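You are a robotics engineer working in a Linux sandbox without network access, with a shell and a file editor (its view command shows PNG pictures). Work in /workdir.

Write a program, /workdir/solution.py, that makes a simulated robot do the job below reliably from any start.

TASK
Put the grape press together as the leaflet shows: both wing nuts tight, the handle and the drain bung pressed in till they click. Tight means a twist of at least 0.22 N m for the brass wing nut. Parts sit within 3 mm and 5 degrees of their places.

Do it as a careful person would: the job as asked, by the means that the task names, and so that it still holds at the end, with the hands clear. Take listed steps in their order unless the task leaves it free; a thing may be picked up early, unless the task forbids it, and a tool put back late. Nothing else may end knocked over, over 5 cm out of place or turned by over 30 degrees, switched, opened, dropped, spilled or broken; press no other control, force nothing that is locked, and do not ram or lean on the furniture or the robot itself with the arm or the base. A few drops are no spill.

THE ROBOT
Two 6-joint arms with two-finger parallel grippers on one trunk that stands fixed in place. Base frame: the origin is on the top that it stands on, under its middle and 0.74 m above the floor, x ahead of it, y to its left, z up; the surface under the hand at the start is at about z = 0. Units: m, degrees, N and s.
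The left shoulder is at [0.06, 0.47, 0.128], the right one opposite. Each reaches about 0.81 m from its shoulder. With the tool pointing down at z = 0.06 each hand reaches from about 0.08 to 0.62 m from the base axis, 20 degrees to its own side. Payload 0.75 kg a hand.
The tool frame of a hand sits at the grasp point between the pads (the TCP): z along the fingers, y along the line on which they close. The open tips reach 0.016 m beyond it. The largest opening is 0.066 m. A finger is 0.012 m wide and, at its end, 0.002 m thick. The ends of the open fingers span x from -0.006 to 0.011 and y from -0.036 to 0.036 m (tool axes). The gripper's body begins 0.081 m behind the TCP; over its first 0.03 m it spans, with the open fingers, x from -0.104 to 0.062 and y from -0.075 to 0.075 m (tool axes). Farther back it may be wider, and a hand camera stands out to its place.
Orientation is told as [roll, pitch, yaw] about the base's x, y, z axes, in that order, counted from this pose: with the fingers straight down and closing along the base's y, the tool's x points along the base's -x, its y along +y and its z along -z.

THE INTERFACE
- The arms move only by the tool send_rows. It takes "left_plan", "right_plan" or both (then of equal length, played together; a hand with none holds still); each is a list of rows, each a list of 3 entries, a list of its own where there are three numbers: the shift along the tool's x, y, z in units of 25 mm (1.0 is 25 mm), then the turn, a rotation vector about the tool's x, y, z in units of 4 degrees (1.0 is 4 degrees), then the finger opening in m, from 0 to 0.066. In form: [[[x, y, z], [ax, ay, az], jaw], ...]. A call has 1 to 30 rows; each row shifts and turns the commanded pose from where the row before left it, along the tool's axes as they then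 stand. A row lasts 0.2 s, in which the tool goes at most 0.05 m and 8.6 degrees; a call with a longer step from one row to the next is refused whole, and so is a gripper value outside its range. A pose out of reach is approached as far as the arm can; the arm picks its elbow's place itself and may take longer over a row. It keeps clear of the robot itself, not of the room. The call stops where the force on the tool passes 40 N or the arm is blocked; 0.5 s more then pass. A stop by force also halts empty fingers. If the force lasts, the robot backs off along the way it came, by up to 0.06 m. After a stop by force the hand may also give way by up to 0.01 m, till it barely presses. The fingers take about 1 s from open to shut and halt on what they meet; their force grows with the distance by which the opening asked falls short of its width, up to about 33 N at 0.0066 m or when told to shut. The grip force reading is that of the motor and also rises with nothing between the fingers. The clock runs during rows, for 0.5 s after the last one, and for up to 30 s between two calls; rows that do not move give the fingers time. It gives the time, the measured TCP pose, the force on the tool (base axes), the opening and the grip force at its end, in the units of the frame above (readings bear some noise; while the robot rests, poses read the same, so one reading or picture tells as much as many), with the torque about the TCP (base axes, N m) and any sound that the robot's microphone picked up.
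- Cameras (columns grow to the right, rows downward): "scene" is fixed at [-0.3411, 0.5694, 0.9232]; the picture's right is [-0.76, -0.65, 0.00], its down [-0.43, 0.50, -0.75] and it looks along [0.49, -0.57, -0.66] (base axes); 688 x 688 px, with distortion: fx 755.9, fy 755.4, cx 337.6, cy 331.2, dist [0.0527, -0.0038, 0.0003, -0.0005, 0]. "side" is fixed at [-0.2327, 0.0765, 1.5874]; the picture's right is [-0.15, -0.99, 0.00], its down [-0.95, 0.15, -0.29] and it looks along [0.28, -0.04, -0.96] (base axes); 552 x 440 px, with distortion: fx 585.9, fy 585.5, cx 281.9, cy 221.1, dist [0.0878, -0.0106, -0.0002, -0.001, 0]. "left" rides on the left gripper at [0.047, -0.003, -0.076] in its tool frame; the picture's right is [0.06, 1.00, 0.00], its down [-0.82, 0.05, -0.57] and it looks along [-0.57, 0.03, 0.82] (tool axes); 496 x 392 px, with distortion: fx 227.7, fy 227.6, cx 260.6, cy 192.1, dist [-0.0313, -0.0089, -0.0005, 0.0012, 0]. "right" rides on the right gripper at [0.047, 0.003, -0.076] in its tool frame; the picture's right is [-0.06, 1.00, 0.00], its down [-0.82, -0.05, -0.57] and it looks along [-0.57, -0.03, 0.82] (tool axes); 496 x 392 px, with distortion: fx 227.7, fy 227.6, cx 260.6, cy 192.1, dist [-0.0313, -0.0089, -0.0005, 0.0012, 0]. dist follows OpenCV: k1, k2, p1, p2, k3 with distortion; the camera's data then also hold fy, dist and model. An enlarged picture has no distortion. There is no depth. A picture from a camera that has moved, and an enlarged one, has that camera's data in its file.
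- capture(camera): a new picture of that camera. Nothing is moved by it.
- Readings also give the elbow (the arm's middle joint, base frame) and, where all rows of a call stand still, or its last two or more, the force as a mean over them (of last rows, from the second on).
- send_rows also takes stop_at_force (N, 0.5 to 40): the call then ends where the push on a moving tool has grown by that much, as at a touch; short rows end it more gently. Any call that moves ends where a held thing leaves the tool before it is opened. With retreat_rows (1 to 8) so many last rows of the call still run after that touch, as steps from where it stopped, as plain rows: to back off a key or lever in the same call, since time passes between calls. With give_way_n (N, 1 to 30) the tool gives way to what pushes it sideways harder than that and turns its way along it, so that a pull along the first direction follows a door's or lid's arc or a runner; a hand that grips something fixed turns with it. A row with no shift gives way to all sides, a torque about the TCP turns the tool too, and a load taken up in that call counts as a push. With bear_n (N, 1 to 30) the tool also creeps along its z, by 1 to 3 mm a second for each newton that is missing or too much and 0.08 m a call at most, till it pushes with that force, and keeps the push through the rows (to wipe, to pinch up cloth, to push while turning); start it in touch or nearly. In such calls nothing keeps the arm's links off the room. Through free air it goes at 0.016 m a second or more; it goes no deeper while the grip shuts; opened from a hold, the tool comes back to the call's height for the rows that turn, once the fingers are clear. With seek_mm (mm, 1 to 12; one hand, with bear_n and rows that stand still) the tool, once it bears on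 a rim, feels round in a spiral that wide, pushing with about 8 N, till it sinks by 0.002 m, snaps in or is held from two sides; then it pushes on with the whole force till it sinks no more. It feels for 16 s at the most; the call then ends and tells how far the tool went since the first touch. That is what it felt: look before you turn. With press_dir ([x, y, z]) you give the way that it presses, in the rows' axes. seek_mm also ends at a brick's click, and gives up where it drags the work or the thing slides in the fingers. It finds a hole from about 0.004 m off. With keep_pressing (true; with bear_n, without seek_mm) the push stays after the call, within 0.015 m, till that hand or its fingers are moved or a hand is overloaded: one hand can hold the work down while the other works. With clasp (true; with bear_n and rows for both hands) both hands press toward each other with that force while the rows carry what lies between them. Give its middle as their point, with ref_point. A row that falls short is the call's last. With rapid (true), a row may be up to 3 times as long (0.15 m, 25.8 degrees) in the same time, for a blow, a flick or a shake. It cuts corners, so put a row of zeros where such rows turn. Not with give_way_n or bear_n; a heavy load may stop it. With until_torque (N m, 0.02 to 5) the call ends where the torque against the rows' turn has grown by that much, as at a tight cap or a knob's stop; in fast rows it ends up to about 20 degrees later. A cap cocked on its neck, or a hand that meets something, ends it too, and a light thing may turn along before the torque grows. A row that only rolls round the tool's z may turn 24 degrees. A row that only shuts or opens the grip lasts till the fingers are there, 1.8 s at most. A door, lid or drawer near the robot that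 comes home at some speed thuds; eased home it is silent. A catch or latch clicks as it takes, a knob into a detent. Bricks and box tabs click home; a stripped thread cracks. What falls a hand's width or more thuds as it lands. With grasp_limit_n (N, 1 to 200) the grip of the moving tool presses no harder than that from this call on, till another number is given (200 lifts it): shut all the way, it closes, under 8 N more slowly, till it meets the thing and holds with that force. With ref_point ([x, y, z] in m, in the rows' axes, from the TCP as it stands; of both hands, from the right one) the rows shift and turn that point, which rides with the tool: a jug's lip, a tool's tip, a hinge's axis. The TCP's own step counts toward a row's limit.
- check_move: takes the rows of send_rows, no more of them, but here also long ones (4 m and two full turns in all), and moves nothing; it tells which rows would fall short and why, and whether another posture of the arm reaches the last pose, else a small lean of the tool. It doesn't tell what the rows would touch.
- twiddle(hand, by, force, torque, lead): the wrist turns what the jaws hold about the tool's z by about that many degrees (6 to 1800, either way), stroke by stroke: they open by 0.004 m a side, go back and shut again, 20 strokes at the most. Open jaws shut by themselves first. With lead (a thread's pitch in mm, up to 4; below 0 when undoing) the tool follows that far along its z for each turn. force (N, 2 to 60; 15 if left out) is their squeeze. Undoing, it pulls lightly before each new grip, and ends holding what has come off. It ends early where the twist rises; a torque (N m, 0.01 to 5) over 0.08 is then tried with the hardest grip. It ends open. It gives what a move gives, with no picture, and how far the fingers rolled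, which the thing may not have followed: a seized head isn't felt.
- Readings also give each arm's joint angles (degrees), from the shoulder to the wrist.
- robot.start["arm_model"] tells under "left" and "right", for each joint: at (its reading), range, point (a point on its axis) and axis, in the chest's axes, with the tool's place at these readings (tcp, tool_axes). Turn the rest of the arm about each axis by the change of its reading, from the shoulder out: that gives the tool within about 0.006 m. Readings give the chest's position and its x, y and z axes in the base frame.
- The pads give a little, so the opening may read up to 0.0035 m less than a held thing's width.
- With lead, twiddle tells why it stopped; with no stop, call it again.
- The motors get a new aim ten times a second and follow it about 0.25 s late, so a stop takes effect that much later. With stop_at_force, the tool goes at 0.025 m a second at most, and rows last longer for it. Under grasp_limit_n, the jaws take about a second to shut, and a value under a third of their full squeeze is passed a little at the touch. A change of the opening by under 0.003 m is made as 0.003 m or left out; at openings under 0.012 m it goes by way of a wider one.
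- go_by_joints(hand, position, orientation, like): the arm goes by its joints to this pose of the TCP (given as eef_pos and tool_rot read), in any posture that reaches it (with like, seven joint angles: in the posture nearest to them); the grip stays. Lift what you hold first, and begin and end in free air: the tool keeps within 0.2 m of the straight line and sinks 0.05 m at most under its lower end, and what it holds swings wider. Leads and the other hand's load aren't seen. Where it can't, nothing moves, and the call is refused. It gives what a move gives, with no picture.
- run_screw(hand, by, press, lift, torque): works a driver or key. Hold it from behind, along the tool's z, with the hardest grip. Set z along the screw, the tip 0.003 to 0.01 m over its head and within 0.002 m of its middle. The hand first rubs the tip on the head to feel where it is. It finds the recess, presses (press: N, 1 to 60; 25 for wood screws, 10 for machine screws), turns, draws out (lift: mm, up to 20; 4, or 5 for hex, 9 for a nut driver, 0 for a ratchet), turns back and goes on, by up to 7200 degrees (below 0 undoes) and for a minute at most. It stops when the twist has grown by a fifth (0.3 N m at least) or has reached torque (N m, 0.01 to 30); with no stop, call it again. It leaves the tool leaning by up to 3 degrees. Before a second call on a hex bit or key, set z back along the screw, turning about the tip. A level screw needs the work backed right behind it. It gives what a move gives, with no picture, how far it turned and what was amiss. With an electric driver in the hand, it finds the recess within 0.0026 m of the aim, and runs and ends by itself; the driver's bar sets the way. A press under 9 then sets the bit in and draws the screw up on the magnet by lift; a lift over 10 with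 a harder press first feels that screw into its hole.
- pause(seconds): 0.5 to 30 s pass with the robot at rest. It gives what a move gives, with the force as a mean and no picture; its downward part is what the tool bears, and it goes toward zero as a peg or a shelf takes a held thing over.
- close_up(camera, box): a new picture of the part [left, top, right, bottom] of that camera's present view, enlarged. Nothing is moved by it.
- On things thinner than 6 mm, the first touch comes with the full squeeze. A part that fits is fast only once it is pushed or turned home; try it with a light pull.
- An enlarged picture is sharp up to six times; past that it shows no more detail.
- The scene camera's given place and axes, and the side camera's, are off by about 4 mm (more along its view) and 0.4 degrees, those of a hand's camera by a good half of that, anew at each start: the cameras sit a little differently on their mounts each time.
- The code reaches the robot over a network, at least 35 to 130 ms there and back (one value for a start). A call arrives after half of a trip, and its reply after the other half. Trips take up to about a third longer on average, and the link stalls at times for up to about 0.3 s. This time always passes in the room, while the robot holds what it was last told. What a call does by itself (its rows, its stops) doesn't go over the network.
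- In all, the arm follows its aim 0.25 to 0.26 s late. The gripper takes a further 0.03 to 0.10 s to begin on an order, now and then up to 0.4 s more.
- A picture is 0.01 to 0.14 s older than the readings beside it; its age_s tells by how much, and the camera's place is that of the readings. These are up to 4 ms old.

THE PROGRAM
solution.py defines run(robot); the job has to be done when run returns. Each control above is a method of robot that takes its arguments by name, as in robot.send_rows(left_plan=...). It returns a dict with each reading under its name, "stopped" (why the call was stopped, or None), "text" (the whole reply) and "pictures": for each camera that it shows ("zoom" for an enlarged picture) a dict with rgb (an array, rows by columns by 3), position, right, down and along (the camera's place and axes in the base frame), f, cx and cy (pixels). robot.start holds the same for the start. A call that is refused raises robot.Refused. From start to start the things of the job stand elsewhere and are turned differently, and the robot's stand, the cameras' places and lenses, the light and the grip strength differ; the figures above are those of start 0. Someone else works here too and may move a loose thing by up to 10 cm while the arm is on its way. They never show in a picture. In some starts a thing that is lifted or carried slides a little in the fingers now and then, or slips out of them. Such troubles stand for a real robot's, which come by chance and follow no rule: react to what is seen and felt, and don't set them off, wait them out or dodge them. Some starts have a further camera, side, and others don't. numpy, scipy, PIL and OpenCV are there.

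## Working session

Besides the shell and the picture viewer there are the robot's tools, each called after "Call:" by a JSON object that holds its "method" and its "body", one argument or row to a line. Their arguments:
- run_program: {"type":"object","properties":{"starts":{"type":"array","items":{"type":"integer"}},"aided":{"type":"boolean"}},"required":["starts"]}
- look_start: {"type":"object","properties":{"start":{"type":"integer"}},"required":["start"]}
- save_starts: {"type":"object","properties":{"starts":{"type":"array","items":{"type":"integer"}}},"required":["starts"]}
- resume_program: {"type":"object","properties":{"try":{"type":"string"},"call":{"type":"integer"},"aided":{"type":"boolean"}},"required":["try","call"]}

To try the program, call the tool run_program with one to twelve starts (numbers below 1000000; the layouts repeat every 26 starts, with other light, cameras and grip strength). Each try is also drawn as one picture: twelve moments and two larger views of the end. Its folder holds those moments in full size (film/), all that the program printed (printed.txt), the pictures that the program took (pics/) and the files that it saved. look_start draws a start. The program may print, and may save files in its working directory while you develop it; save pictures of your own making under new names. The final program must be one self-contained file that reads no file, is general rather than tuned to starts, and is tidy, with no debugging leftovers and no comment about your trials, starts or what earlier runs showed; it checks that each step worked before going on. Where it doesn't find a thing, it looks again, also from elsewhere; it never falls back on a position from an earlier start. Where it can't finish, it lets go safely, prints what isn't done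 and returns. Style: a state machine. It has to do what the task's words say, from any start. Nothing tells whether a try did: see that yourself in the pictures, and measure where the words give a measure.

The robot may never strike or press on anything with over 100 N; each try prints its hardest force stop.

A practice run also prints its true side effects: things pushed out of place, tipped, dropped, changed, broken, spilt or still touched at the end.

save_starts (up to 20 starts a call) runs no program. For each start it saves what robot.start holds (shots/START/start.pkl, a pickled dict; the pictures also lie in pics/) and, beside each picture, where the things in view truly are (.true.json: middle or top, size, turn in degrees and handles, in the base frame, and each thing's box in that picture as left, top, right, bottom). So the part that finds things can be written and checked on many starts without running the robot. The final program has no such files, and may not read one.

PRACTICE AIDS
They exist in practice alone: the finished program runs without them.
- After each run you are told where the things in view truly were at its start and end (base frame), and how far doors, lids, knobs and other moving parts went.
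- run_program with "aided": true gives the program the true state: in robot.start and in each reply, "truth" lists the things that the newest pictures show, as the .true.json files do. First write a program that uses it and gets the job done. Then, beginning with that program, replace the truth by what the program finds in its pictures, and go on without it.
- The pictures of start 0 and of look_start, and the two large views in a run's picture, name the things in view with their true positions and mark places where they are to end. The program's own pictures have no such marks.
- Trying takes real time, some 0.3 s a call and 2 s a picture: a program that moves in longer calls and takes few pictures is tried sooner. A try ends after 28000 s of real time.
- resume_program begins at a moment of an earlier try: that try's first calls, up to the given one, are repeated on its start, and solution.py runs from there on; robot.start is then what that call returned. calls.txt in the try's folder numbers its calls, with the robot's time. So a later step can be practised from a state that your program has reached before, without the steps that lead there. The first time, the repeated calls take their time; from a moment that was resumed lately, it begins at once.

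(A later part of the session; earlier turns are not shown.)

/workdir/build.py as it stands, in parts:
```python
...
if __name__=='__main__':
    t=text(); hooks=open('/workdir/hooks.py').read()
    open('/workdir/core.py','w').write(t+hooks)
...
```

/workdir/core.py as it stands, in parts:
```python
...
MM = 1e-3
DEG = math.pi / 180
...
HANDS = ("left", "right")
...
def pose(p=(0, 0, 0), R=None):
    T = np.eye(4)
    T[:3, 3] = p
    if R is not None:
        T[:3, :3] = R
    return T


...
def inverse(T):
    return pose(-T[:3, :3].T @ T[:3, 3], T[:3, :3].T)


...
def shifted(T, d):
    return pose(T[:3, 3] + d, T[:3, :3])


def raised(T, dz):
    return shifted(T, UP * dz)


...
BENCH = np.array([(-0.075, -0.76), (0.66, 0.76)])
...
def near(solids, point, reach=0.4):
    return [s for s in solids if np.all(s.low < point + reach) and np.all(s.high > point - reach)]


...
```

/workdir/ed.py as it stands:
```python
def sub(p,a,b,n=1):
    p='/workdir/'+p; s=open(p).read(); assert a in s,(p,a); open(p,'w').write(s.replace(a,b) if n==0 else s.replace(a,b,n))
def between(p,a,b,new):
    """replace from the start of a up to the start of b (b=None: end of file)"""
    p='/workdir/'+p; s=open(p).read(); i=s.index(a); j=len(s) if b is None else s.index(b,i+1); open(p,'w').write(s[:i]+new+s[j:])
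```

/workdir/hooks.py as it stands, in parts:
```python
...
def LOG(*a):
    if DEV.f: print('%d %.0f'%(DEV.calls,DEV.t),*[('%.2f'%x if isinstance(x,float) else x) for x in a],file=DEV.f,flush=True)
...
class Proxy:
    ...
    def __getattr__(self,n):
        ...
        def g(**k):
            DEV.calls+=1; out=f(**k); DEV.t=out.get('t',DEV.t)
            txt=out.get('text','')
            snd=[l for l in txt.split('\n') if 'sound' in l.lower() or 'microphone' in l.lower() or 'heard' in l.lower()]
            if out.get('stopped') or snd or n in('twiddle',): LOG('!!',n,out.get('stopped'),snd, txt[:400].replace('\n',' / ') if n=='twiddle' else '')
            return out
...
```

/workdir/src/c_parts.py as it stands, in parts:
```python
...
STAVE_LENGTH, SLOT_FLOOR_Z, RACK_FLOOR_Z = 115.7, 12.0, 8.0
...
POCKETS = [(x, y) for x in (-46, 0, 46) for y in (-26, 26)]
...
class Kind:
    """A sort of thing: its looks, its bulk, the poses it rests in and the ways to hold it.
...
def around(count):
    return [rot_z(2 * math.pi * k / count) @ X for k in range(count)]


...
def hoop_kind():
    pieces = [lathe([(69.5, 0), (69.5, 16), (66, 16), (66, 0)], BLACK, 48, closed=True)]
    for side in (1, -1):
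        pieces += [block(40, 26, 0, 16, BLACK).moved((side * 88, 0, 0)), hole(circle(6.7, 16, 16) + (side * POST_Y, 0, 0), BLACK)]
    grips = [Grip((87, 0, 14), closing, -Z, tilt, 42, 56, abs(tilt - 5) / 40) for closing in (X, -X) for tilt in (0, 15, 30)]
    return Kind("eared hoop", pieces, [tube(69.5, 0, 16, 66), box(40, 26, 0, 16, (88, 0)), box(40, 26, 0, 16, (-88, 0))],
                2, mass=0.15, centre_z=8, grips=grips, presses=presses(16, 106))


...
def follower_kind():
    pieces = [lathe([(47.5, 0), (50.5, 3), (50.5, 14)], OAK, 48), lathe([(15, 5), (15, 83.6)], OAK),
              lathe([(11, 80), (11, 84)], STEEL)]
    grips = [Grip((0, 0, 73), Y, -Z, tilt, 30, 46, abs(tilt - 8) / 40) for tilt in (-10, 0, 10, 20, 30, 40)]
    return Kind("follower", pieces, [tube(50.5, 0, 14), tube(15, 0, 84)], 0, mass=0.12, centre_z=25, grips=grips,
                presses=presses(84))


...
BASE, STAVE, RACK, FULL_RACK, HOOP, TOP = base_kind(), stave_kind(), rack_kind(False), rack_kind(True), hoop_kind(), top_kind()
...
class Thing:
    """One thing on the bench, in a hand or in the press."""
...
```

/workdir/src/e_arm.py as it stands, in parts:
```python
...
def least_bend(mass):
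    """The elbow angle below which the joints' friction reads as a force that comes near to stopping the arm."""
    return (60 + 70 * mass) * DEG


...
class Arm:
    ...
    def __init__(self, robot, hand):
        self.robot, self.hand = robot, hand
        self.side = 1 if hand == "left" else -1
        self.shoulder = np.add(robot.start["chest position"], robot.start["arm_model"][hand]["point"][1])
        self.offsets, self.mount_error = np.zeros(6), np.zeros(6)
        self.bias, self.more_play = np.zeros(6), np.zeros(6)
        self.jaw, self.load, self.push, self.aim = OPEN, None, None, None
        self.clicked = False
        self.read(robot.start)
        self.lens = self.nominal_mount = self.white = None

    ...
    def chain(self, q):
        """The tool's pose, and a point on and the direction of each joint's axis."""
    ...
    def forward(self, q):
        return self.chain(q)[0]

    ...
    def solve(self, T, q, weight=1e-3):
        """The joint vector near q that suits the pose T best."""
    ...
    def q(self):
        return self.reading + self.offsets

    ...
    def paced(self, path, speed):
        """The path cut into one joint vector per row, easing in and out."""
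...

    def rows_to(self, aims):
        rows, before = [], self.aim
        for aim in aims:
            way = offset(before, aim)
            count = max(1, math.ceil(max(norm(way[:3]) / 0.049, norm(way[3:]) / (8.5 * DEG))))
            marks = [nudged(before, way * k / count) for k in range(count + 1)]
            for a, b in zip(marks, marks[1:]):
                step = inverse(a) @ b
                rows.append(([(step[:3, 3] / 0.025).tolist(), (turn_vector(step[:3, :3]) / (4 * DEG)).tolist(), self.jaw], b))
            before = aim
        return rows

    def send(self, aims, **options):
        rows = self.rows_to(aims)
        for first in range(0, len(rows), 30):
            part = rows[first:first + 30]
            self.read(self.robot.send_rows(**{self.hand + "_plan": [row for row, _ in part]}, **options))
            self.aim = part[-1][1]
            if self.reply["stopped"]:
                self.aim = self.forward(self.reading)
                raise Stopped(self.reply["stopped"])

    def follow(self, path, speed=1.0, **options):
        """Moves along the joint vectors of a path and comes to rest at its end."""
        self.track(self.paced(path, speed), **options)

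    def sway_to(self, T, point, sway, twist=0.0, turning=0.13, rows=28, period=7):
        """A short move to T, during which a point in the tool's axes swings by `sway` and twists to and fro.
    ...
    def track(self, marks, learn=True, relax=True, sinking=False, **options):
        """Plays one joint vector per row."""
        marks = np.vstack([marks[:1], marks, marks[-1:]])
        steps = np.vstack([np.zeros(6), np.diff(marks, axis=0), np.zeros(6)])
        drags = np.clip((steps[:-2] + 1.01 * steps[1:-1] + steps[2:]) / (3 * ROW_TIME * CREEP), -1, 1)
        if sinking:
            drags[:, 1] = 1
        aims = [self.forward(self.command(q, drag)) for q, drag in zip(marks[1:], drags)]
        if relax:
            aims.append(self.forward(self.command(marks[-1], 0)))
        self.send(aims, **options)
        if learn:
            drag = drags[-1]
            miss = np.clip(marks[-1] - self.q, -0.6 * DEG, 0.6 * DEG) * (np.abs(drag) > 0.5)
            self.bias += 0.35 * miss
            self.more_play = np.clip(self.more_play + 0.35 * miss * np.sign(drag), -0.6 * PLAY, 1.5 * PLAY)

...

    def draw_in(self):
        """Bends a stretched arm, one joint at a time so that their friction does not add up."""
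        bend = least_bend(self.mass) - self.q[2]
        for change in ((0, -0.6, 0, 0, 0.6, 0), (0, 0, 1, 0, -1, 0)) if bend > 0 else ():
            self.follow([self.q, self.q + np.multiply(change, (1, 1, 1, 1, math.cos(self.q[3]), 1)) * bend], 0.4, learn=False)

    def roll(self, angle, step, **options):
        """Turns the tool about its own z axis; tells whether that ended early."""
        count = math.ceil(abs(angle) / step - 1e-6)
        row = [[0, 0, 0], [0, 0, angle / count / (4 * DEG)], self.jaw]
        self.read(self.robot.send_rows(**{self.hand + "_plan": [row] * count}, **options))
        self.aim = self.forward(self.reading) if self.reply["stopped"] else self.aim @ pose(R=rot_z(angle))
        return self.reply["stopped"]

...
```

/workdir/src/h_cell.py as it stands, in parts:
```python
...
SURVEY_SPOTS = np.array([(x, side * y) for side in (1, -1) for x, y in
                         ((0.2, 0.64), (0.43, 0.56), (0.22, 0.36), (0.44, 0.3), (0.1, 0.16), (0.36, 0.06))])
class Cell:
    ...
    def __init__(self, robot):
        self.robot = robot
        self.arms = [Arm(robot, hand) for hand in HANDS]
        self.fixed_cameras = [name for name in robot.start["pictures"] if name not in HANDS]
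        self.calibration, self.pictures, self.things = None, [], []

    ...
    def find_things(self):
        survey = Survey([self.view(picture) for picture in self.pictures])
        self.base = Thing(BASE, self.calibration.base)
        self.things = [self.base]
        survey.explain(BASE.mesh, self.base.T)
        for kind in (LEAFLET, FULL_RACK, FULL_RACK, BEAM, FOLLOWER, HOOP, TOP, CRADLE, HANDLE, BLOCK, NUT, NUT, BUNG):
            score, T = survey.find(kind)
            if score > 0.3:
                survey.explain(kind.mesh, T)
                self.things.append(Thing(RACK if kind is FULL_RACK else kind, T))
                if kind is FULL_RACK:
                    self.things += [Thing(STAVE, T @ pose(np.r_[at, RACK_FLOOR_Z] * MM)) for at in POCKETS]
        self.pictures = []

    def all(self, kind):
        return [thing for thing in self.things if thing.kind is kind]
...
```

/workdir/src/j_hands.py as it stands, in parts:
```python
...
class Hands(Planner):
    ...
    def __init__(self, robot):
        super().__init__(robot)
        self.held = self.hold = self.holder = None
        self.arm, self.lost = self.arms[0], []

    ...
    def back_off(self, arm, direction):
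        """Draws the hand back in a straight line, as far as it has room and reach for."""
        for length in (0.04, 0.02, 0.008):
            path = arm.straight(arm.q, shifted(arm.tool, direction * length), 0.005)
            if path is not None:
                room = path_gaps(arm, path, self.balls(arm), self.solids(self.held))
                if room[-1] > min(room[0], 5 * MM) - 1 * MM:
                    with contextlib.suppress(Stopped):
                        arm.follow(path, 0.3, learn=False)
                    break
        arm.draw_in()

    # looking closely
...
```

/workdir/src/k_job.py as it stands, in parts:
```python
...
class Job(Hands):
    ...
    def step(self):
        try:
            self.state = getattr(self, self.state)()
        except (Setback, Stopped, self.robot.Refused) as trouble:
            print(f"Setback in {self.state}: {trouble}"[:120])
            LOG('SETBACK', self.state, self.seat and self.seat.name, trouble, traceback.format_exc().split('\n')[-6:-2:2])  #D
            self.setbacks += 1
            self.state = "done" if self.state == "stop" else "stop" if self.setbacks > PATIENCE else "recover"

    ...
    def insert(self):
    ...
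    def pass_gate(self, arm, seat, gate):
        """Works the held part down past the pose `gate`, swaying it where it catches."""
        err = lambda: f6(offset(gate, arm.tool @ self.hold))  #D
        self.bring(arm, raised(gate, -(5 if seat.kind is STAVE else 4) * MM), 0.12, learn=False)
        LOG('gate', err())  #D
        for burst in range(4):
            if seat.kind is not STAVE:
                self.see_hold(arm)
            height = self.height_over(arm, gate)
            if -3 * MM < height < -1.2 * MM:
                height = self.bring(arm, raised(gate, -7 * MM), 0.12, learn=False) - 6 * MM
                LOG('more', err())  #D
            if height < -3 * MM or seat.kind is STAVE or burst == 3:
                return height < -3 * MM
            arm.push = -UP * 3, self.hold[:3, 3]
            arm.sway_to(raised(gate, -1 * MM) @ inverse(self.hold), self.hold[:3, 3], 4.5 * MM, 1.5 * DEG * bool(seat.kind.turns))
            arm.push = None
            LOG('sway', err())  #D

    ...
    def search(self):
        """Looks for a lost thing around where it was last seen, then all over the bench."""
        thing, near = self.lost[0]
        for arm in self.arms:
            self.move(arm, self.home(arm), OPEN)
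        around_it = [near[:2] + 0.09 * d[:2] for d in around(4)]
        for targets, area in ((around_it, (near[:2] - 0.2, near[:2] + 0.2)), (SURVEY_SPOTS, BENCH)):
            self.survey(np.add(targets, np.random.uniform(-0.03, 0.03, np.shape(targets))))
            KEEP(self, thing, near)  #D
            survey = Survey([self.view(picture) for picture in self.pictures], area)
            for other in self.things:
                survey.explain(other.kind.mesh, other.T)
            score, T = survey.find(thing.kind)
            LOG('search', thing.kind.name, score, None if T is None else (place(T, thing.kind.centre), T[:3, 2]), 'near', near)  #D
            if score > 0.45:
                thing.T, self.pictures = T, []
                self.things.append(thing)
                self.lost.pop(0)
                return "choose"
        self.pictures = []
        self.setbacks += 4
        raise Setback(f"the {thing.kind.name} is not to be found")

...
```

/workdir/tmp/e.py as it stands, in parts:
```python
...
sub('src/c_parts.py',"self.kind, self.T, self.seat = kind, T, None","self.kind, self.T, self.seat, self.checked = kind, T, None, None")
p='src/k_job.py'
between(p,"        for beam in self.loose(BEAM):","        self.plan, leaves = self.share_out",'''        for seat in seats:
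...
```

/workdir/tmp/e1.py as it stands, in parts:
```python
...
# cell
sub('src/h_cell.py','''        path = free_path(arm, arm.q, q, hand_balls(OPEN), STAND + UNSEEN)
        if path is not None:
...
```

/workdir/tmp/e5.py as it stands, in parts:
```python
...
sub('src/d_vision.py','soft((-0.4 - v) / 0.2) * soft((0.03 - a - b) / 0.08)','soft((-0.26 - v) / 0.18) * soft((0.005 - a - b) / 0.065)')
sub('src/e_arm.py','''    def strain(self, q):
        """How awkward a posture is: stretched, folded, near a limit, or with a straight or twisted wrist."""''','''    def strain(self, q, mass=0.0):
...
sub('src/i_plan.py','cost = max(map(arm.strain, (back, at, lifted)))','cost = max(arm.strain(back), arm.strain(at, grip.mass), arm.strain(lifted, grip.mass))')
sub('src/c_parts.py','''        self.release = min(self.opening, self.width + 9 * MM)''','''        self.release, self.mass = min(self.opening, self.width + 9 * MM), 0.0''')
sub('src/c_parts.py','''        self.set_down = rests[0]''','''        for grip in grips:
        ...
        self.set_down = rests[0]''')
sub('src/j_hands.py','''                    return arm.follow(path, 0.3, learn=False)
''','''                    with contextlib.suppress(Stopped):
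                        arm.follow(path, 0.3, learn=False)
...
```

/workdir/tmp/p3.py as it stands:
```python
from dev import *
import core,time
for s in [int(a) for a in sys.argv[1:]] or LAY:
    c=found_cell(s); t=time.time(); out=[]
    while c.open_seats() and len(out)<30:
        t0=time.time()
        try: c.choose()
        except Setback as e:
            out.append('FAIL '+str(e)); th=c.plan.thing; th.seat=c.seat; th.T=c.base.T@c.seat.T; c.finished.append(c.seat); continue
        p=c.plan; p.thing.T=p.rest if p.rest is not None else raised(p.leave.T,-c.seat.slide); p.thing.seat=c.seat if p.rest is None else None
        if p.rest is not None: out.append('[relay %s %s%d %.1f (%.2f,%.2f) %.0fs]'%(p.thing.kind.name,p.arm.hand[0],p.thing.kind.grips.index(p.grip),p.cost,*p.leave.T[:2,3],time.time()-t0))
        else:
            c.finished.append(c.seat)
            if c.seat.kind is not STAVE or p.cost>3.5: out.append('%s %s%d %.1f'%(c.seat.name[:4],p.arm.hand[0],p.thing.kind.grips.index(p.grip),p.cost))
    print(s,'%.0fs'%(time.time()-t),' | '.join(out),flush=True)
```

```bash
cd /workdir && cat > tmp/e6.py <<'EOF'
from ed import *
between('src/e_arm.py','    def draw_in(self):','    def roll(self, angle','')
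sub('src/j_hands.py','''                    with contextlib.suppress(Stopped):
                        arm.follow(path, 0.3, learn=False)
                    break
        arm.draw_in()
''','''                    return arm.follow(path, 0.3, learn=False)
''')
sub('src/e_arm.py','''    def rows_to(self, aims):''','''    def stepped(self, marks):
        """Where the arm is stretched, lets shoulder and elbow take turns, so that their friction does not add up."""
        out = [marks[0]]
        for first in range(0, len(marks) - 1, 3):
            stretch = marks[first:first + 4]
            a, b = stretch[0], stretch[-1]
            if min(a[2], b[2]) > least_bend(self.mass) - self.daring or (b[1] - a[1]) * (b[2] - a[2]) >= 0:
                out += list(stretch[1:])
                continue
            middle, corner = (a + b) / 2, (a + b) / 2
            corner[1:3] = np.minimum(a, b)[1:3]
            corner = self.solve(shifted(self.forward(middle), self.chain(corner)[1][3] - self.chain(middle)[1][3]), corner)
            out += [a + s * (corner - a) for s in (0, 0.25, 0.75, 1, 1, 1)] + [corner + s * (b - corner) for s in (0.25, 0.75, 1, 1)]
        return np.array(out)

    def rows_to(self, aims):''')
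sub('src/e_arm.py','self.track(self.paced(path, speed), **options)','self.track(self.stepped(self.paced(path, speed)), **options)')
sub('src/e_arm.py','''        self.clicked = False
''','''        self.clicked, self.daring = False, 13 * DEG
''')
sub('src/e_arm.py','''                self.aim = self.forward(self.reading)
                raise Stopped''','''                self.aim = self.forward(self.reading)
                if self.q[2] < least_bend(self.mass) and self.push is None:
                    self.daring = max(0.0, self.daring - 6 * DEG)
                raise Stopped''')
sub('src/e_arm.py','''        if learn:
            drag = drags[-1]''','''        if learn:
            drag = drags[-1]''')
sub('src/k_job.py','''            arm.sway_to(raised(gate, -1 * MM) @ inverse(self.hold), self.hold[:3, 3], 4.5 * MM, 1.5 * DEG * bool(seat.kind.turns))
''','''            with contextlib.suppress(Stopped):
                arm.sway_to(raised(gate, -1 * MM) @ inverse(self.hold), self.hold[:3, 3], 4.5 * MM,
                            1.5 * DEG * bool(seat.kind.turns))
''')
sub('src/c_parts.py','''              for tilt in (-10, 0, 10, 20, 30, 40)]
    return Kind("beam"''','''              for tilt in (-10, 0, 10, 20, 30, 40, 50)]
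    return Kind("beam"''')
sub('src/c_parts.py','for closing in (X, -X) for tilt in (0, 15, 30)]','for closing in (X, -X) for tilt in (0, 15, 30, 42)]')
sub('src/h_cell.py','''                    self.things += [Thing(STAVE, T @ pose(np.r_[at, RACK_FLOOR_Z] * MM)) for at in POCKETS]
''','''                    self.things += [Thing(STAVE, T @ pose(np.r_[at, RACK_FLOOR_Z] * MM)) for at in POCKETS]
            elif kind.grips:
                self.lost.append((Thing(kind, np.eye(4)), None))
''')
sub('src/h_cell.py','self.calibration, self.pictures, self.things = None, [], []','self.calibration, self.pictures, self.things, self.lost = None, [], [], []')
sub('src/j_hands.py','self.arm, self.lost = self.arms[0], []','self.arm = self.arms[0]')
sub('src/k_job.py','''        around_it = [near[:2] + 0.09 * d[:2] for d in around(4)]
        for targets, area in ((around_it, (near[:2] - 0.2, near[:2] + 0.2)), (SURVEY_SPOTS, BENCH)):
''','''        rounds = [(SURVEY_SPOTS, BENCH)]
        if near is not None:
            rounds.insert(0, ([near[:2] + 0.09 * d[:2] for d in around(4)], (near[:2] - 0.2, near[:2] + 0.2)))
        for targets, area in rounds:
''')
sub('src/k_job.py','if score > 0.45:','if score > 0.36:')
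sub('hooks.py',"LOG('!!',n,out.get('stopped'),snd,","LOG('!!',n,str(out.get('stopped'))[:130],snd,[out[h+'_joint angles'][3] for h in HANDS],")
sub('src/k_job.py','''{trouble}"[:120])''','''{trouble}"[:70])''')
sub('src/k_job.py',", trouble, traceback.format_exc().split('\\n')[-6:-2:2])",", str(trouble)[:60], [f.name for f in traceback.extract_tb(trouble.__traceback__)][2:5])")
EOF
./py tmp/e6.py; python3 build.py x_all.py; (./py tmp/p3.py 2 3 5 & ./py tmp/p3.py 12 14 6; wait) | cut -c1-420
```

```text
12 26s [relay beam l4 0.6 (0.10,-0.06) 2s] | stav l5 5.2 | stav l4 3.7 | eare l3 4.4 | top  r3 1.6 | foll r2 0.2 | beam r10 0.8 | [relay wing nut r5 19.9 (0.34,-0.33) 6s] | left r2 5.8 | righ r0 0.1 | [relay handle l9 0.7 (0.13,-0.00) 5s] | hand r1 0.6 | bung r3 0.5
2 27s [relay wing nut r6 0.7 (0.10,-0.12) 3s] | eare l3 4.3 | top  r4 1.7 | foll r2 0.2 | [relay beam l2 0.1 (0.31,0.15) 2s] | beam r12 4.1 | left r2 5.8 | righ r0 0.2 | [relay handle l18 0.9 (0.10,0.06) 8s] | hand r4 1.7 | bung r3 0.5
14 22s [relay beam l4 0.6 (0.49,0.33) 2s] | eare l4 2.5 | top  r4 1.8 | foll r3 1.2 | beam l12 3.5 | [relay wing nut r6 1.2 (0.10,-0.06) 1s] | left l0 0.4 | righ r0 0.2 | [relay handle l18 0.5 (0.28,0.30) 3s] | hand l3 1.4 | bung r5 0.9
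3 31s [relay beam r2 0.2 (0.37,-0.51) 1s] | stav l4 3.6 | eare l3 5.9 | top  r3 1.6 | foll r2 0.2 | beam r9 0.8 | left r2 6.1 | righ r0 0.1 | [relay handle l17 0.3 (0.25,0.06) 13s] | hand r3 1.6 | bung r3 0.5
6 24s [relay stave l2 0.1 (0.22,0.00) 2s] | [relay stave r11 1.1 (0.10,-0.06) 3s] | eare r5 3.7 | top  r0 1.6 | foll r2 0.3 | [relay beam l4 0.7 (0.40,0.00) 1s] | beam r10 1.0 | [relay wing nut r4 1.9 (0.37,-0.33) 1s] | left r0 0.2 | righ r0 0.2 | [relay handle l17 0.4 (0.28,0.03) 4s] | hand r2 0.8 | bung r3 1.1
5 46s eare l3 4.2 | top  r3 1.6 | foll r2 0.2 | [relay beam l2 0.1 (0.13,0.18) 1s] | beam r12 2.0 | left r1 5.7 | righ r0 0.2 | [relay handle l9 1.0 (0.46,0.03) 18s] | hand r4 3.4 | [relay bung r8 7.3 (0.34,-0.46) 12s] | bung r3 0.5
```

Call:
{"method": "run_program", "body": {
  "starts": [26,27,29,32,34,35,39,43]
}}

```text
start 26: the program ran to its end; ended at 221 s after 138 calls; force stops 13, the hardest at 40 N; side effects: gp beam is still touched; picture: runs/036_start26/film.png
truly, at the start (base frame, m): oak stave middle [0.083, 0.144, 0.066], turned -80.0 degrees; oak stave middle [0.134, 0.153, 0.066], turned -80.0 degrees; oak stave middle [0.091, 0.098, 0.066], turned -80.0 degrees; oak stave middle [0.143, 0.108, 0.066], turned -80.0 degrees; oak stave middle [0.1, 0.053, 0.066], turned -80.0 degrees; oak stave middle [0.151, 0.062, 0.066], turned -80.0 degrees; oak stave middle [0.187, -0.304, 0.066], turned -84.0 degrees; oak stave middle [0.239, -0.298, 0.066], turned -84.0 degrees; oak stave middle [0.192, -0.349, 0.066], turned -84.0 degrees; oak stave middle [0.244, -0.344, 0.066], turned -84.0 degrees; oak stave middle [0.197, -0.395, 0.066], turned -84.0 degrees; oak stave middle [0.249, -0.39, 0.066], turned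 -84.0 degrees; black eared hoop middle [0.425, 0.051, 0.008], turned -83.0 degrees; tinned top hoop middle [0.426, -0.221, 0.01], turned 79.0 degrees; press follower middle [0.439, -0.531, 0.042], turned -156.0 degrees; red press beam middle [0.377, 0.071, 0.044], turned 98.0 degrees
truly, at the end (base frame, m): oak stave middle [0.083, 0.144, 0.066], turned -80.0 degrees; oak stave middle [0.134, 0.153, 0.066], turned -80.0 degrees; oak stave middle [0.091, 0.098, 0.066], turned -80.0 degrees; oak stave middle [0.143, 0.108, 0.066], turned -80.0 degrees; oak stave middle [0.1, 0.053, 0.066], turned -80.0 degrees; oak stave middle [0.151, 0.062, 0.066], turned -80.0 degrees; oak stave middle [0.187, -0.304, 0.066], turned -84.0 degrees; oak stave middle [0.239, -0.298, 0.066], turned -84.0 degrees; oak stave middle [0.192, -0.349, 0.066], turned -84.0 degrees; oak stave middle [0.244, -0.344, 0.066], turned -84.0 degrees; oak stave middle [0.197, -0.395, 0.066], turned -84.0 degrees; oak stave middle [0.249, -0.39, 0.066], turned -84.0 degrees; black eared hoop middle [0.425, 0.051, 0.008], turned -83.0 degrees; tinned top hoop middle [0.426, -0.221, 0.01], turned 79.0 degrees; press follower middle [0.439, -0.531, 0.042], turned -156.0 degrees; red press beam middle [0.38, 0.051, 0.242], turned 92.0 degrees
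Setback in put_down: stopped in row 16 (right hand): the force on the 
Setback in recover: stopped in row 8 (right hand): the force on the to
Setback in recover: stopped in row 8 (right hand): the force on the to
Setback in put_down: stopped in row 5 (right hand): the force on the t
Setback in put_down: stopped in row 4 (right hand): the force on the t
Setback in put_down: stopped in row 4 (right hand): the force on the t
Setback in put_down: stopped in row 4 (right hand): the force on the t
Setback in put_down: stopped in row 4 (right hand): the force on the t
Setback in put_down: stopped in row 5 (right hand): the force on the t
Setback in put_down: stopped in row 3 (right hand): the force on the t
Setback in put_down: stopped in row 4 (right hand): the force on the t
Setback in put_down: stopped in row 4 (right hand): the force on the t
Setback in put_down: stopped in row 5 (right hand): the force on the t
SKIP stave 1
END 0 t 221

start 27: the program ran to its end; ended at 1462 s after 815 calls; force stops 1, the hardest at 49 N; side effects: gp bung is still touched; picture: runs/036_start27/film.png
truly, at the start (base frame, m): oak stave middle [0.187, 0.308, 0.066], turned -84.0 degrees; oak stave middle [0.239, 0.313, 0.066], turned -84.0 degrees; oak stave middle [0.192, 0.262, 0.066], turned -84.0 degrees; oak stave middle [0.244, 0.267, 0.066], turned -84.0 degrees; oak stave middle [0.197, 0.216, 0.066], turned -84.0 degrees; oak stave middle [0.249, 0.222, 0.066], turned -84.0 degrees; oak stave middle [0.218, -0.187, 0.066], turned -98.0 degrees; oak stave middle [0.269, -0.193, 0.066], turned -98.0 degrees; oak stave middle [0.212, -0.232, 0.066], turned -98.0 degrees; oak stave middle [0.263, -0.239, 0.066], turned -98.0 degrees; oak stave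 middle [0.206, -0.278, 0.066], turned -98.0 degrees; oak stave middle [0.257, -0.285, 0.066], turned -98.0 degrees; black eared hoop middle [0.394, 0.188, 0.008], turned -83.0 degrees; tinned top hoop middle [0.418, -0.279, 0.01], turned -63.0 degrees; press follower middle [0.235, -0.547, 0.042], turned 29.0 degrees; red press beam middle [0.513, 0.456, 0.044], turned -101.0 degrees
truly, at the end (base frame, m): oak stave middle [0.239, -0.015, 0.07], turned -165.0 degrees; oak stave middle [0.31, 0.056, 0.07], turned -105.0 degrees; oak stave middle [0.254, 0.041, 0.07], turned -46.0 degrees; oak stave middle [0.336, 0.041, 0.07], turned -135.0 degrees; oak stave middle [0.254, -0.041, 0.07], turned -135.0 degrees; oak stave middle [0.28, 0.056, 0.07], turned -75.0 degrees; oak stave middle [0.28, -0.056, 0.07], turned -105.0 degrees; oak stave middle [0.31, -0.056, 0.07], turned 105.0 degrees; oak stave middle [0.336, -0.041, 0.07], turned -45.0 degrees; oak stave middle [0.239, 0.015, 0.07], turned -15.0 degrees; oak stave middle [0.351, 0.015, 0.07], turned -165.0 degrees; oak stave middle [0.351, -0.015, 0.07], turned -15.0 degrees; black eared hoop middle [0.295, 0.0, 0.07], turned -90.0 degrees; tinned top hoop middle [0.295, 0.0, 0.121], turned -125.0 degrees; press follower middle [0.294, 0.001, 0.072], turned -1.0 degrees; red press beam middle [0.295, 0.0, 0.163], turned 90.0 degrees
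Setback in screw: the left wing nut does not get tight
Setback in take: the hand does not get to the handle
Setback in take: the hand does not get to the bung
Setback in take: the hand does not get to the bung
Setback in insert: stopped in row 10 (right hand): the force on the to
Setback in set_aside: no place for the bung
Setback in set_aside: no place for the bung
Setback in set_aside: no place for the bung
Setback in set_aside: no place for the bung
Setback in set_aside: no place for the bung
Setback in set_aside: no place for the bung
Setback in set_aside: no place for the bung
Setback in set_aside: no place for the bung
Setback in set_aside: no place for the bung
Setback in set_aside: no place for the bung
SKIP bung
END 19 t 1462

start 29: the program ran to its end; ended at 1570 s after 864 calls; force stops 1, the hardest at 40 N; side effects: gp bung is still touched; picture: runs/036_start29/film.png
truly, at the start (base frame, m): oak stave middle [0.1, 0.126, 0.066], turned -87.0 degrees; oak stave middle [0.152, 0.129, 0.066], turned -87.0 degrees; oak stave middle [0.103, 0.08, 0.066], turned -87.0 degrees; oak stave middle [0.154, 0.083, 0.066], turned -87.0 degrees; oak stave middle [0.105, 0.034, 0.066], turned -87.0 degrees; oak stave middle [0.157, 0.037, 0.066], turned -87.0 degrees; oak stave middle [0.217, -0.283, 0.066], turned -90.0 degrees; oak stave middle [0.269, -0.283, 0.066], turned -90.0 degrees; oak stave middle [0.217, -0.329, 0.066], turned -90.0 degrees; oak stave middle [0.269, -0.329, 0.066], turned -90.0 degrees; oak stave middle [0.217, -0.375, 0.066], turned -90.0 degrees; oak stave middle [0.269, -0.375, 0.066], turned -90.0 degrees; black eared hoop middle [0.413, 0.118, 0.008], turned -92.0 degrees; tinned top hoop middle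 [0.403, -0.277, 0.01], turned -145.0 degrees; press follower middle [0.547, -0.471, 0.042], turned -140.0 degrees; red press beam middle [0.218, -0.048, 0.044], turned -7.0 degrees
truly, at the end (base frame, m): oak stave middle [0.239, -0.085, 0.07], turned -15.0 degrees; oak stave middle [0.254, -0.141, 0.07], turned -135.0 degrees; oak stave middle [0.239, -0.115, 0.07], turned 15.0 degrees; oak stave middle [0.31, -0.044, 0.07], turned -105.0 degrees; oak stave middle [0.336, -0.141, 0.07], turned -45.0 degrees; oak stave middle [0.254, -0.059, 0.07], turned -45.0 degrees; oak stave middle [0.28, -0.044, 0.07], turned -75.0 degrees; oak stave middle [0.28, -0.156, 0.07], turned -105.0 degrees; oak stave middle [0.31, -0.156, 0.07], turned -75.0 degrees; oak stave middle [0.351, -0.115, 0.07], turned -15.0 degrees; oak stave middle [0.336, -0.059, 0.07], turned -135.0 degrees; oak stave middle [0.351, -0.085, 0.07], turned 15.0 degrees; black eared hoop middle [0.295, -0.099, 0.07], turned -90.0 degrees; tinned top hoop middle [0.295, -0.1, 0.121], turned -7.0 degrees; press follower middle [0.295, -0.099, 0.072], turned -140.0 degrees; red press beam middle [0.294, -0.1, 0.163], turned -90.0 degrees
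Setback in take: the hand does not get to the wing nut
Setback in take: the hand does not get to the handle
Setback in take: the hand does not get to the bung
Setback in insert: stopped in row 7 (right hand): the force on the too
Setback in set_aside: no place for the bung
Setback in set_aside: no place for the bung
Setback in set_aside: no place for the bung
Setback in set_aside: no place for the bung
Setback in set_aside: no place for the bung
Setback in set_aside: no place for the bung
Setback in set_aside: no place for the bung
Setback in set_aside: no place for the bung
Setback in set_aside: no place for the bung
Setback in set_aside: no place for the bung
Setback in set_aside: no place for the bung
SKIP bung
END 19 t 1570

start 32: the program ran to its end; ended at 1743 s after 943 calls; force stops 11, the hardest at 55 N; side effects: gp nut1 is still touched; picture: runs/036_start32/film.png
truly, at the start (base frame, m): oak stave middle [0.113, 0.135, 0.066], turned -99.0 degrees; oak stave middle [0.164, 0.127, 0.066], turned -99.0 degrees; oak stave middle [0.106, 0.089, 0.066], turned -99.0 degrees; oak stave middle [0.157, 0.081, 0.066], turned -99.0 degrees; oak stave middle [0.099, 0.044, 0.066], turned -99.0 degrees; oak stave middle [0.151, 0.036, 0.066], turned -99.0 degrees; oak stave middle [0.088, -0.236, 0.066], turned -83.0 degrees; oak stave middle [0.14, -0.229, 0.066], turned -83.0 degrees; oak stave middle [0.094, -0.281, 0.066], turned -83.0 degrees; oak stave middle [0.146, -0.275, 0.066], turned -83.0 degrees; oak stave middle [0.1, -0.327, 0.066], turned -83.0 degrees; oak stave middle [0.152, -0.32, 0.066], turned -83.0 degrees; black eared hoop middle [0.395, 0.02, 0.008], turned -66.0 degrees; tinned top hoop middle [0.411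, -0.361, 0.01], turned -90.0 degrees; press follower middle [0.114, -0.675, 0.042], turned 160.0 degrees; red press beam middle [0.2, 0.241, 0.056], turned -1.0 degrees
truly, at the end (base frame, m): oak stave middle [0.351, -0.165, 0.07], turned -15.0 degrees; oak stave middle [0.31, -0.094, 0.07], turned -105.0 degrees; oak stave middle [0.24, -0.165, 0.07], turned -165.0 degrees; oak stave middle [0.28, -0.205, 0.07], turned 75.0 degrees; oak stave middle [0.336, -0.191, 0.07], turned -45.0 degrees; oak stave middle [0.24, -0.135, 0.07], turned -15.0 degrees; oak stave middle [0.254, -0.19, 0.07], turned -135.0 degrees; oak stave middle [0.28, -0.094, 0.07], turned -75.0 degrees; oak stave middle [0.351, -0.135, 0.07], turned -165.0 degrees; oak stave middle [0.254, -0.109, 0.07], turned -45.0 degrees; oak stave middle [0.31, -0.206, 0.07], turned -75.0 degrees; oak stave middle [0.336, -0.109, 0.07], turned -135.0 degrees; black eared hoop middle [0.295, -0.151, 0.07], turned -90.0 degrees; tinned top hoop middle [0.297, -0.149, 0.121], turned -77.0 degrees; press follower middle [0.297, -0.149, 0.072], turned 113.0 degrees; red press beam middle [0.295, -0.149, 0.163], turned 90.0 degrees
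Setback in take: the fingers missed the wing nut
Setback in take: the hand does not get to the wing nut
Setback in insert: the right wing nut does not go in
Setback in put_down: stopped in row 7 (right hand): the force on the t
Setback in put_down: stopped in row 6 (right hand): the force on the t
Setback in put_down: stopped in row 6 (right hand): the force on the t
Setback in put_down: stopped in row 6 (right hand): the force on the t
Setback in put_down: stopped in row 6 (right hand): the force on the t
Setback in put_down: stopped in row 6 (right hand): the force on the t
Setback in put_down: stopped in row 5 (right hand): the force on the t
Setback in put_down: stopped in row 5 (right hand): the force on the t
Setback in put_down: stopped in row 5 (right hand): the force on the t
Setback in put_down: stopped in row 5 (right hand): the force on the t
Setback in put_down: stopped in row 6 (right hand): the force on the t
SKIP right wing nut
END 17 t 1743

start 34: the program ran to its end; ended at 2189 s after 1042 calls; force stops 2, the hardest at 52 N; side effects: none; picture: runs/036_start34/film.png
truly, at the start (base frame, m): oak stave middle [0.127, 0.121, 0.066], turned -57.0 degrees; oak stave middle [0.171, 0.149, 0.066], turned -57.0 degrees; oak stave middle [0.152, 0.082, 0.066], turned -57.0 degrees; oak stave middle [0.196, 0.111, 0.066], turned -57.0 degrees; oak stave middle [0.178, 0.044, 0.066], turned -57.0 degrees; oak stave middle [0.221, 0.072, 0.066], turned -57.0 degrees; oak stave middle [0.204, -0.331, 0.066], turned -87.0 degrees; oak stave middle [0.256, -0.329, 0.066], turned -87.0 degrees; oak stave middle [0.206, -0.377, 0.066], turned -87.0 degrees; oak stave middle [0.258, -0.374, 0.066], turned -87.0 degrees; oak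 stave middle [0.209, -0.423, 0.066], turned -87.0 degrees; oak stave middle [0.261, -0.42, 0.066], turned -87.0 degrees; black eared hoop middle [0.406, 0.112, 0.008], turned -80.0 degrees; tinned top hoop middle [0.414, -0.235, 0.01], turned -79.0 degrees; press follower middle [0.47, -0.492, 0.042], turned 85.0 degrees; red press beam middle [0.319, 0.41, 0.044], turned 45.0 degrees
truly, at the end (base frame, m): oak stave middle [0.31, -0.044, 0.07], turned -105.0 degrees; oak stave middle [0.254, -0.141, 0.07], turned -135.0 degrees; oak stave middle [0.239, -0.085, 0.07], turned -15.0 degrees; oak stave middle [0.28, -0.156, 0.07], turned -104.0 degrees; oak stave middle [0.254, -0.059, 0.07], turned -45.0 degrees; oak stave middle [0.28, -0.044, 0.07], turned -75.0 degrees; oak stave middle [0.335, -0.059, 0.07], turned -135.0 degrees; oak stave middle [0.239, -0.115, 0.07], turned -165.0 degrees; oak stave middle [0.31, -0.156, 0.07], turned -75.0 degrees; oak stave middle [0.351, -0.115, 0.07], turned -15.0 degrees; oak stave middle [0.336, -0.141, 0.07], turned -46.0 degrees; oak stave middle [0.351, -0.085, 0.07], turned 15.0 degrees; black eared hoop middle [0.295, -0.1, 0.078], turned -90.0 degrees; tinned top hoop middle [0.295, -0.1, 0.121], turned 55.0 degrees; press follower middle [0.296, -0.1, 0.072], turned 84.0 degrees; red press beam middle [0.295, -0.101, 0.163], turned 90.0 degrees
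 choose: no way to fit the eared hoop
Setback in choose: no way to fit the eared hoop
Setback in choose: no way to fit the eared hoop
Setback in choose: no way to fit the eared hoop
Setback in choose: no way to fit the eared hoop
SKIP eared hoop
Setback in take: the hand does not get to the wing nut
Setback in take: the hand does not get to the wing nut
Setback in recover: stopped in row 1 (right hand): the arm was blocked
Setback in take: the wing nut is not where it was
Setback in take: stopped in row 20 (right hand): the force on the tool
Setback in take: the hand does not get to the wing nut
Setback in take: the hand does not get to the wing nut
Setback in take: the hand does not get to the wing nut
Setback in take: the wing nut is not where it was
Setback in search: the wing nut is not to be found
SKIP left wing nut
Setback in take: the wing nut is not where it was
Setback in take: the wing nut is not where it was
Setback in take: the wing nut is not where it was
Setback in take: the wing nut is not where it was
Setback in take: out of reach
Setback in take: the wing nut is not where it was
Setback in take: the wing nut is not where it was
Setback in search: stopped in row 14 (right hand): the force on the to
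Setback in search: no free path
Setback in search: no free path
Setback in search: no free path
Setback in search: no free path
Setback in search: no free path
SKIP right wing nut
Setback in take: no free path
Setback in take: no free path
Setback in take: the hand does not get to the handle
Setback in take: the hand does not get to the handle
Setback in take: the handle is not where it was
Setback in take: the hand does not get to the handle
Setback in take: the hand does not get to the handle
Setback in take: the hand does not get to the handle
Setback in take: the hand does not get to the handle
Setback in take: the bung is not where it was
Setback in take: the hand does not get to the bung
Setback in take: the hand does not get to the bung
Setback in recover: stopped in row 1 (right hand): the arm was blocked
Setback in take: the hand does not get to the bung
Setback in take: the hand does not get to the bung
Setback in take: the hand does not get to the bung
Setback in take: the hand does not get to the bung
Setback in take: the hand does not get to the bung
Setback in take: out of reach
Setback in take: the hand does not get to the bung
Setback in take: out of reach
Setback in take: the hand does not get to the bung
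SKIP bung
END 20 t 2189

start 35: the program ran to its end; ended at 1000 s after 611 calls; force stops 0; side effects: gp stave11 is still touched; picture: runs/036_start35/film.png
truly, at the start (base frame, m): oak stave middle [0.211, 0.38, 0.066], turned -128.0 degrees; oak stave middle [0.252, 0.348, 0.066], turned -128.0 degrees; oak stave middle [0.183, 0.344, 0.066], turned -128.0 degrees; oak stave middle [0.224, 0.312, 0.066], turned -128.0 degrees; oak stave middle [0.154, 0.308, 0.066], turned -128.0 degrees; oak stave middle [0.195, 0.276, 0.066], turned -128.0 degrees; oak stave middle [0.231, -0.091, 0.066], turned -85.0 degrees; oak stave middle [0.283, -0.087, 0.066], turned -85.0 degrees; oak stave middle [0.235, -0.137, 0.066], turned -85.0 degrees; oak stave middle [0.287, -0.133, 0.066], turned -85.0 degrees; oak stave middle [0.239, -0.183, 0.066], turned -85.0 degrees; oak stave middle [0.291, -0.179, 0.066], turned -85.0 degrees; black eared hoop middle [0.398, 0.295, 0.008], turned 84.0 degrees; tinned top hoop middle [0.432, -0.198, 0.01], turned 178.0 degrees; press follower middle [0.483, -0.352, 0.042], turned -107.0 degrees; red press beam middle [0.396, 0.468, 0.044], turned -89.0 degrees
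truly, at the end (base frame, m): oak stave middle [0.336, 0.141, 0.07], turned -135.0 degrees; oak stave middle [0.31, 0.044, 0.07], turned 104.0 degrees; oak stave middle [0.351, 0.115, 0.07], turned -165.0 degrees; oak stave middle [0.254, 0.059, 0.07], turned -135.0 degrees; oak stave middle [0.336, 0.059, 0.07], turned -45.0 degrees; oak stave middle [0.28, 0.156, 0.07], turned -75.0 degrees; oak stave middle [0.28, 0.044, 0.07], turned -105.0 degrees; oak stave middle [0.254, 0.141, 0.07], turned -45.0 degrees; oak stave middle [0.31, 0.156, 0.07], turned 75.0 degrees; oak stave middle [0.239, 0.115, 0.07], turned -15.0 degrees; oak stave middle [0.239, 0.085, 0.07], turned 15.0 degrees; oak stave middle [0.342, -0.36, 0.086], turned -179.0 degrees; black eared hoop middle [0.398, 0.295, 0.008], turned 84.0 degrees; tinned top hoop middle [0.432, -0.198, 0.01], turned 178.0 degrees; press follower middle [0.483, -0.352, 0.042], turned -107.0 degrees; red press beam middle [0.464, 0.507, 0.044], turned -45.0 degrees
Setback in insert: no free path
Setback in insert: no free path
Setback in insert: no free path
Setback in insert: no free path
Setback in insert: no free path
Setback in insert: no free path
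Setback in insert: no free path
Setback in insert: no free path
Setback in insert: no free path
Setback in insert: no free path
Setback in insert: no free path
Setback in insert: no free path
Setback in insert: no free path
SKIP stave 12
END 11 t 1000

start 39: the program ran to its end; ended at 1156 s after 681 calls; force stops 1, the hardest at 70 N; side effects: gp low is still touched; picture: runs/036_start39/film.png
truly, at the start (base frame, m): oak stave middle [0.198, 0.188, 0.066], turned -100.0 degrees; oak stave middle [0.249, 0.179, 0.066], turned -100.0 degrees; oak stave middle [0.19, 0.143, 0.066], turned -100.0 degrees; oak stave middle [0.241, 0.134, 0.066], turned -100.0 degrees; oak stave middle [0.182, 0.097, 0.066], turned -100.0 degrees; oak stave middle [0.233, 0.088, 0.066], turned -100.0 degrees; oak stave middle [0.227, -0.243, 0.066], turned -89.0 degrees; oak stave middle [0.279, -0.243, 0.066], turned -89.0 degrees; oak stave middle [0.227, -0.289, 0.066], turned -89.0 degrees; oak stave middle [0.279, -0.289, 0.066], turned -89.0 degrees; oak stave middle [0.228, -0.335, 0.066], turned -89.0 degrees; oak stave middle [0.28, -0.335, 0.066], turned -89.0 degrees; black eared hoop middle [0.422, 0.109, 0.008], turned -87.0 degrees; tinned top hoop middle [0.412, -0.26, 0.01], turned -101.0 degrees; press follower middle [0.322, -0.444, 0.042], turned -99.0 degrees; red press beam middle [0.463, 0.118, 0.044], turned 76.0 degrees
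truly, at the end (base frame, m): oak stave middle [0.254, -0.009, 0.07], turned 135.0 degrees; oak stave middle [0.239, -0.035, 0.07], turned 165.0 degrees; oak stave middle [0.336, -0.009, 0.07], turned -135.0 degrees; oak stave middle [0.28, 0.006, 0.07], turned -75.0 degrees; oak stave middle [0.239, -0.065, 0.07], turned -165.0 degrees; oak stave middle [0.254, -0.091, 0.07], turned -135.0 degrees; oak stave middle [0.23, -0.257, 0.066], turned -87.0 degrees; oak stave middle [0.28, -0.106, 0.07], turned -105.0 degrees; oak stave middle [0.336, -0.091, 0.07], turned -45.0 degrees; oak stave middle [0.351, -0.065, 0.07], turned -15.0 degrees; oak stave middle [0.31, -0.106, 0.07], turned -75.0 degrees; oak stave middle [0.351, -0.035, 0.07], turned 15.0 degrees; black eared hoop middle [0.228, -0.066, 0.32], turned -106.0 degrees; tinned top hoop middle [0.412, -0.26, 0.01], turned -101.0 degrees; press follower middle [0.322, -0.444, 0.042], turned -99.0 degrees; red press beam middle [0.497, 0.099, 0.017], turned 111.0 degrees
Setback in take: the hand does not get to the beam
Setback in take: the beam is not where it was
Setback in take: the beam is not where it was
Setback in take: the beam is not where it was
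Setback in search: stopped in row 9 (left hand): the force on the tool
Setback in take: the hand does not get to the beam
Setback in take: the beam is not where it was
Setback in take: the beam is not where it was
Setback in take: the beam is not where it was
Setback in take: the beam is not where it was
Setback in take: the beam is not where it was
Setback in take: the beam is not where it was
Setback in take: the beam is not where it was
SKIP stave 1
Setback in take: the hand does not get to the stave
Setback in take: the hand does not get to the stave
Setback in take: the fingers missed the stave
Setback in insert: the eared hoop has slipped
Setback in put_down: the eared hoop has slipped
Setback in put_down: the eared hoop has slipped
Setback in put_down: the eared hoop has slipped
Setback in put_down: the eared hoop has slipped
Setback in put_down: the eared hoop has slipped
Setback in put_down: the eared hoop has slipped
Setback in put_down: the eared hoop has slipped
Setback in put_down: the eared hoop has slipped
Setback in put_down: the eared hoop has slipped
Setback in put_down: the eared hoop has slipped
Setback in put_down: the eared hoop has slipped
Setback in put_down: the eared hoop has slipped
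SKIP eared hoop
END 12 t 1156

start 43: the program ran to its end; ended at 1525 s after 878 calls; force stops 0; side effects: gp bung is still touched; picture: runs/036_start43/film.png
truly, at the start (base frame, m): oak stave middle [0.066, 0.24, 0.066], turned -52.0 degrees; oak stave middle [0.107, 0.272, 0.066], turned -52.0 degrees; oak stave middle [0.094, 0.203, 0.066], turned -52.0 degrees; oak stave middle [0.135, 0.235, 0.066], turned -52.0 degrees; oak stave middle [0.122, 0.167, 0.066], turned -52.0 degrees; oak stave middle [0.163, 0.199, 0.066], turned -52.0 degrees; oak stave middle [0.175, -0.175, 0.066], turned -104.0 degrees; oak stave middle [0.226, -0.188, 0.066], turned -104.0 degrees; oak stave middle [0.164, -0.22, 0.066], turned -104.0 degrees; oak stave middle [0.214, -0.233, 0.066], turned -104.0 degrees; oak stave middle [0.153, -0.265, 0.066], turned -104.0 degrees; oak stave middle [0.203, -0.277, 0.066], turned -104.0 degrees; black eared hoop middle [0.395, 0.215, 0.008], turned -90.0 degrees; tinned top hoop middle [0.429, -0.113, 0.01], turned 74.0 degrees; press follower middle [0.446, -0.29, 0.042], turned -164.0 degrees; red press beam middle [0.504, 0.381, 0.044], turned 93.0 degrees
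truly, at the end (base frame, m): oak stave middle [0.254, -0.041, 0.07], turned -135.0 degrees; oak stave middle [0.31, 0.056, 0.07], turned 75.0 degrees; oak stave middle [0.28, 0.056, 0.07], turned -75.0 degrees; oak stave middle [0.335, 0.04, 0.07], turned -135.0 degrees; oak stave middle [0.254, 0.041, 0.07], turned -45.0 degrees; oak stave middle [0.239, -0.015, 0.07], turned -165.0 degrees; oak stave middle [0.28, -0.056, 0.07], turned -105.0 degrees; oak stave middle [0.351, 0.015, 0.07], turned 15.0 degrees; oak stave middle [0.31, -0.056, 0.07], turned 105.0 degrees; oak stave middle [0.239, 0.015, 0.07], turned -15.0 degrees; oak stave middle [0.336, -0.041, 0.07], turned -45.0 degrees; oak stave middle [0.351, -0.015, 0.07], turned -14.0 degrees; black eared hoop middle [0.295, -0.001, 0.07], turned -90.0 degrees; tinned top hoop middle [0.295, -0.001, 0.121], turned 104.0 degrees; press follower middle [0.295, 0.002, 0.072], turned -87.0 degrees; red press beam middle [0.295, 0.001, 0.163], turned 90.0 degrees
Setback in take: the follower is not where it was
Setback in screw: the wing nut is not where it was
Setback in search: the wing nut is not to be found
Setback in search: the wing nut is not to be found
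Setback in search: the wing nut is not to be found
SKIP left wing nut
Setback in insert: out of reach
Setback in set_aside: no place for the bung
Setback in set_aside: no place for the bung
Setback in set_aside: no place for the bung
Setback in set_aside: no place for the bung
Setback in set_aside: no place for the bung
Setback in set_aside: no place for the bung
Setback in set_aside: no place for the bung
Setback in set_aside: no place for the bung
Setback in set_aside: no place for the bung
Setback in set_aside: no place for the bung
Setback in set_aside: no place for the bung
Setback in set_aside: no place for the bung
SKIP bung
END 19 t 1525
```

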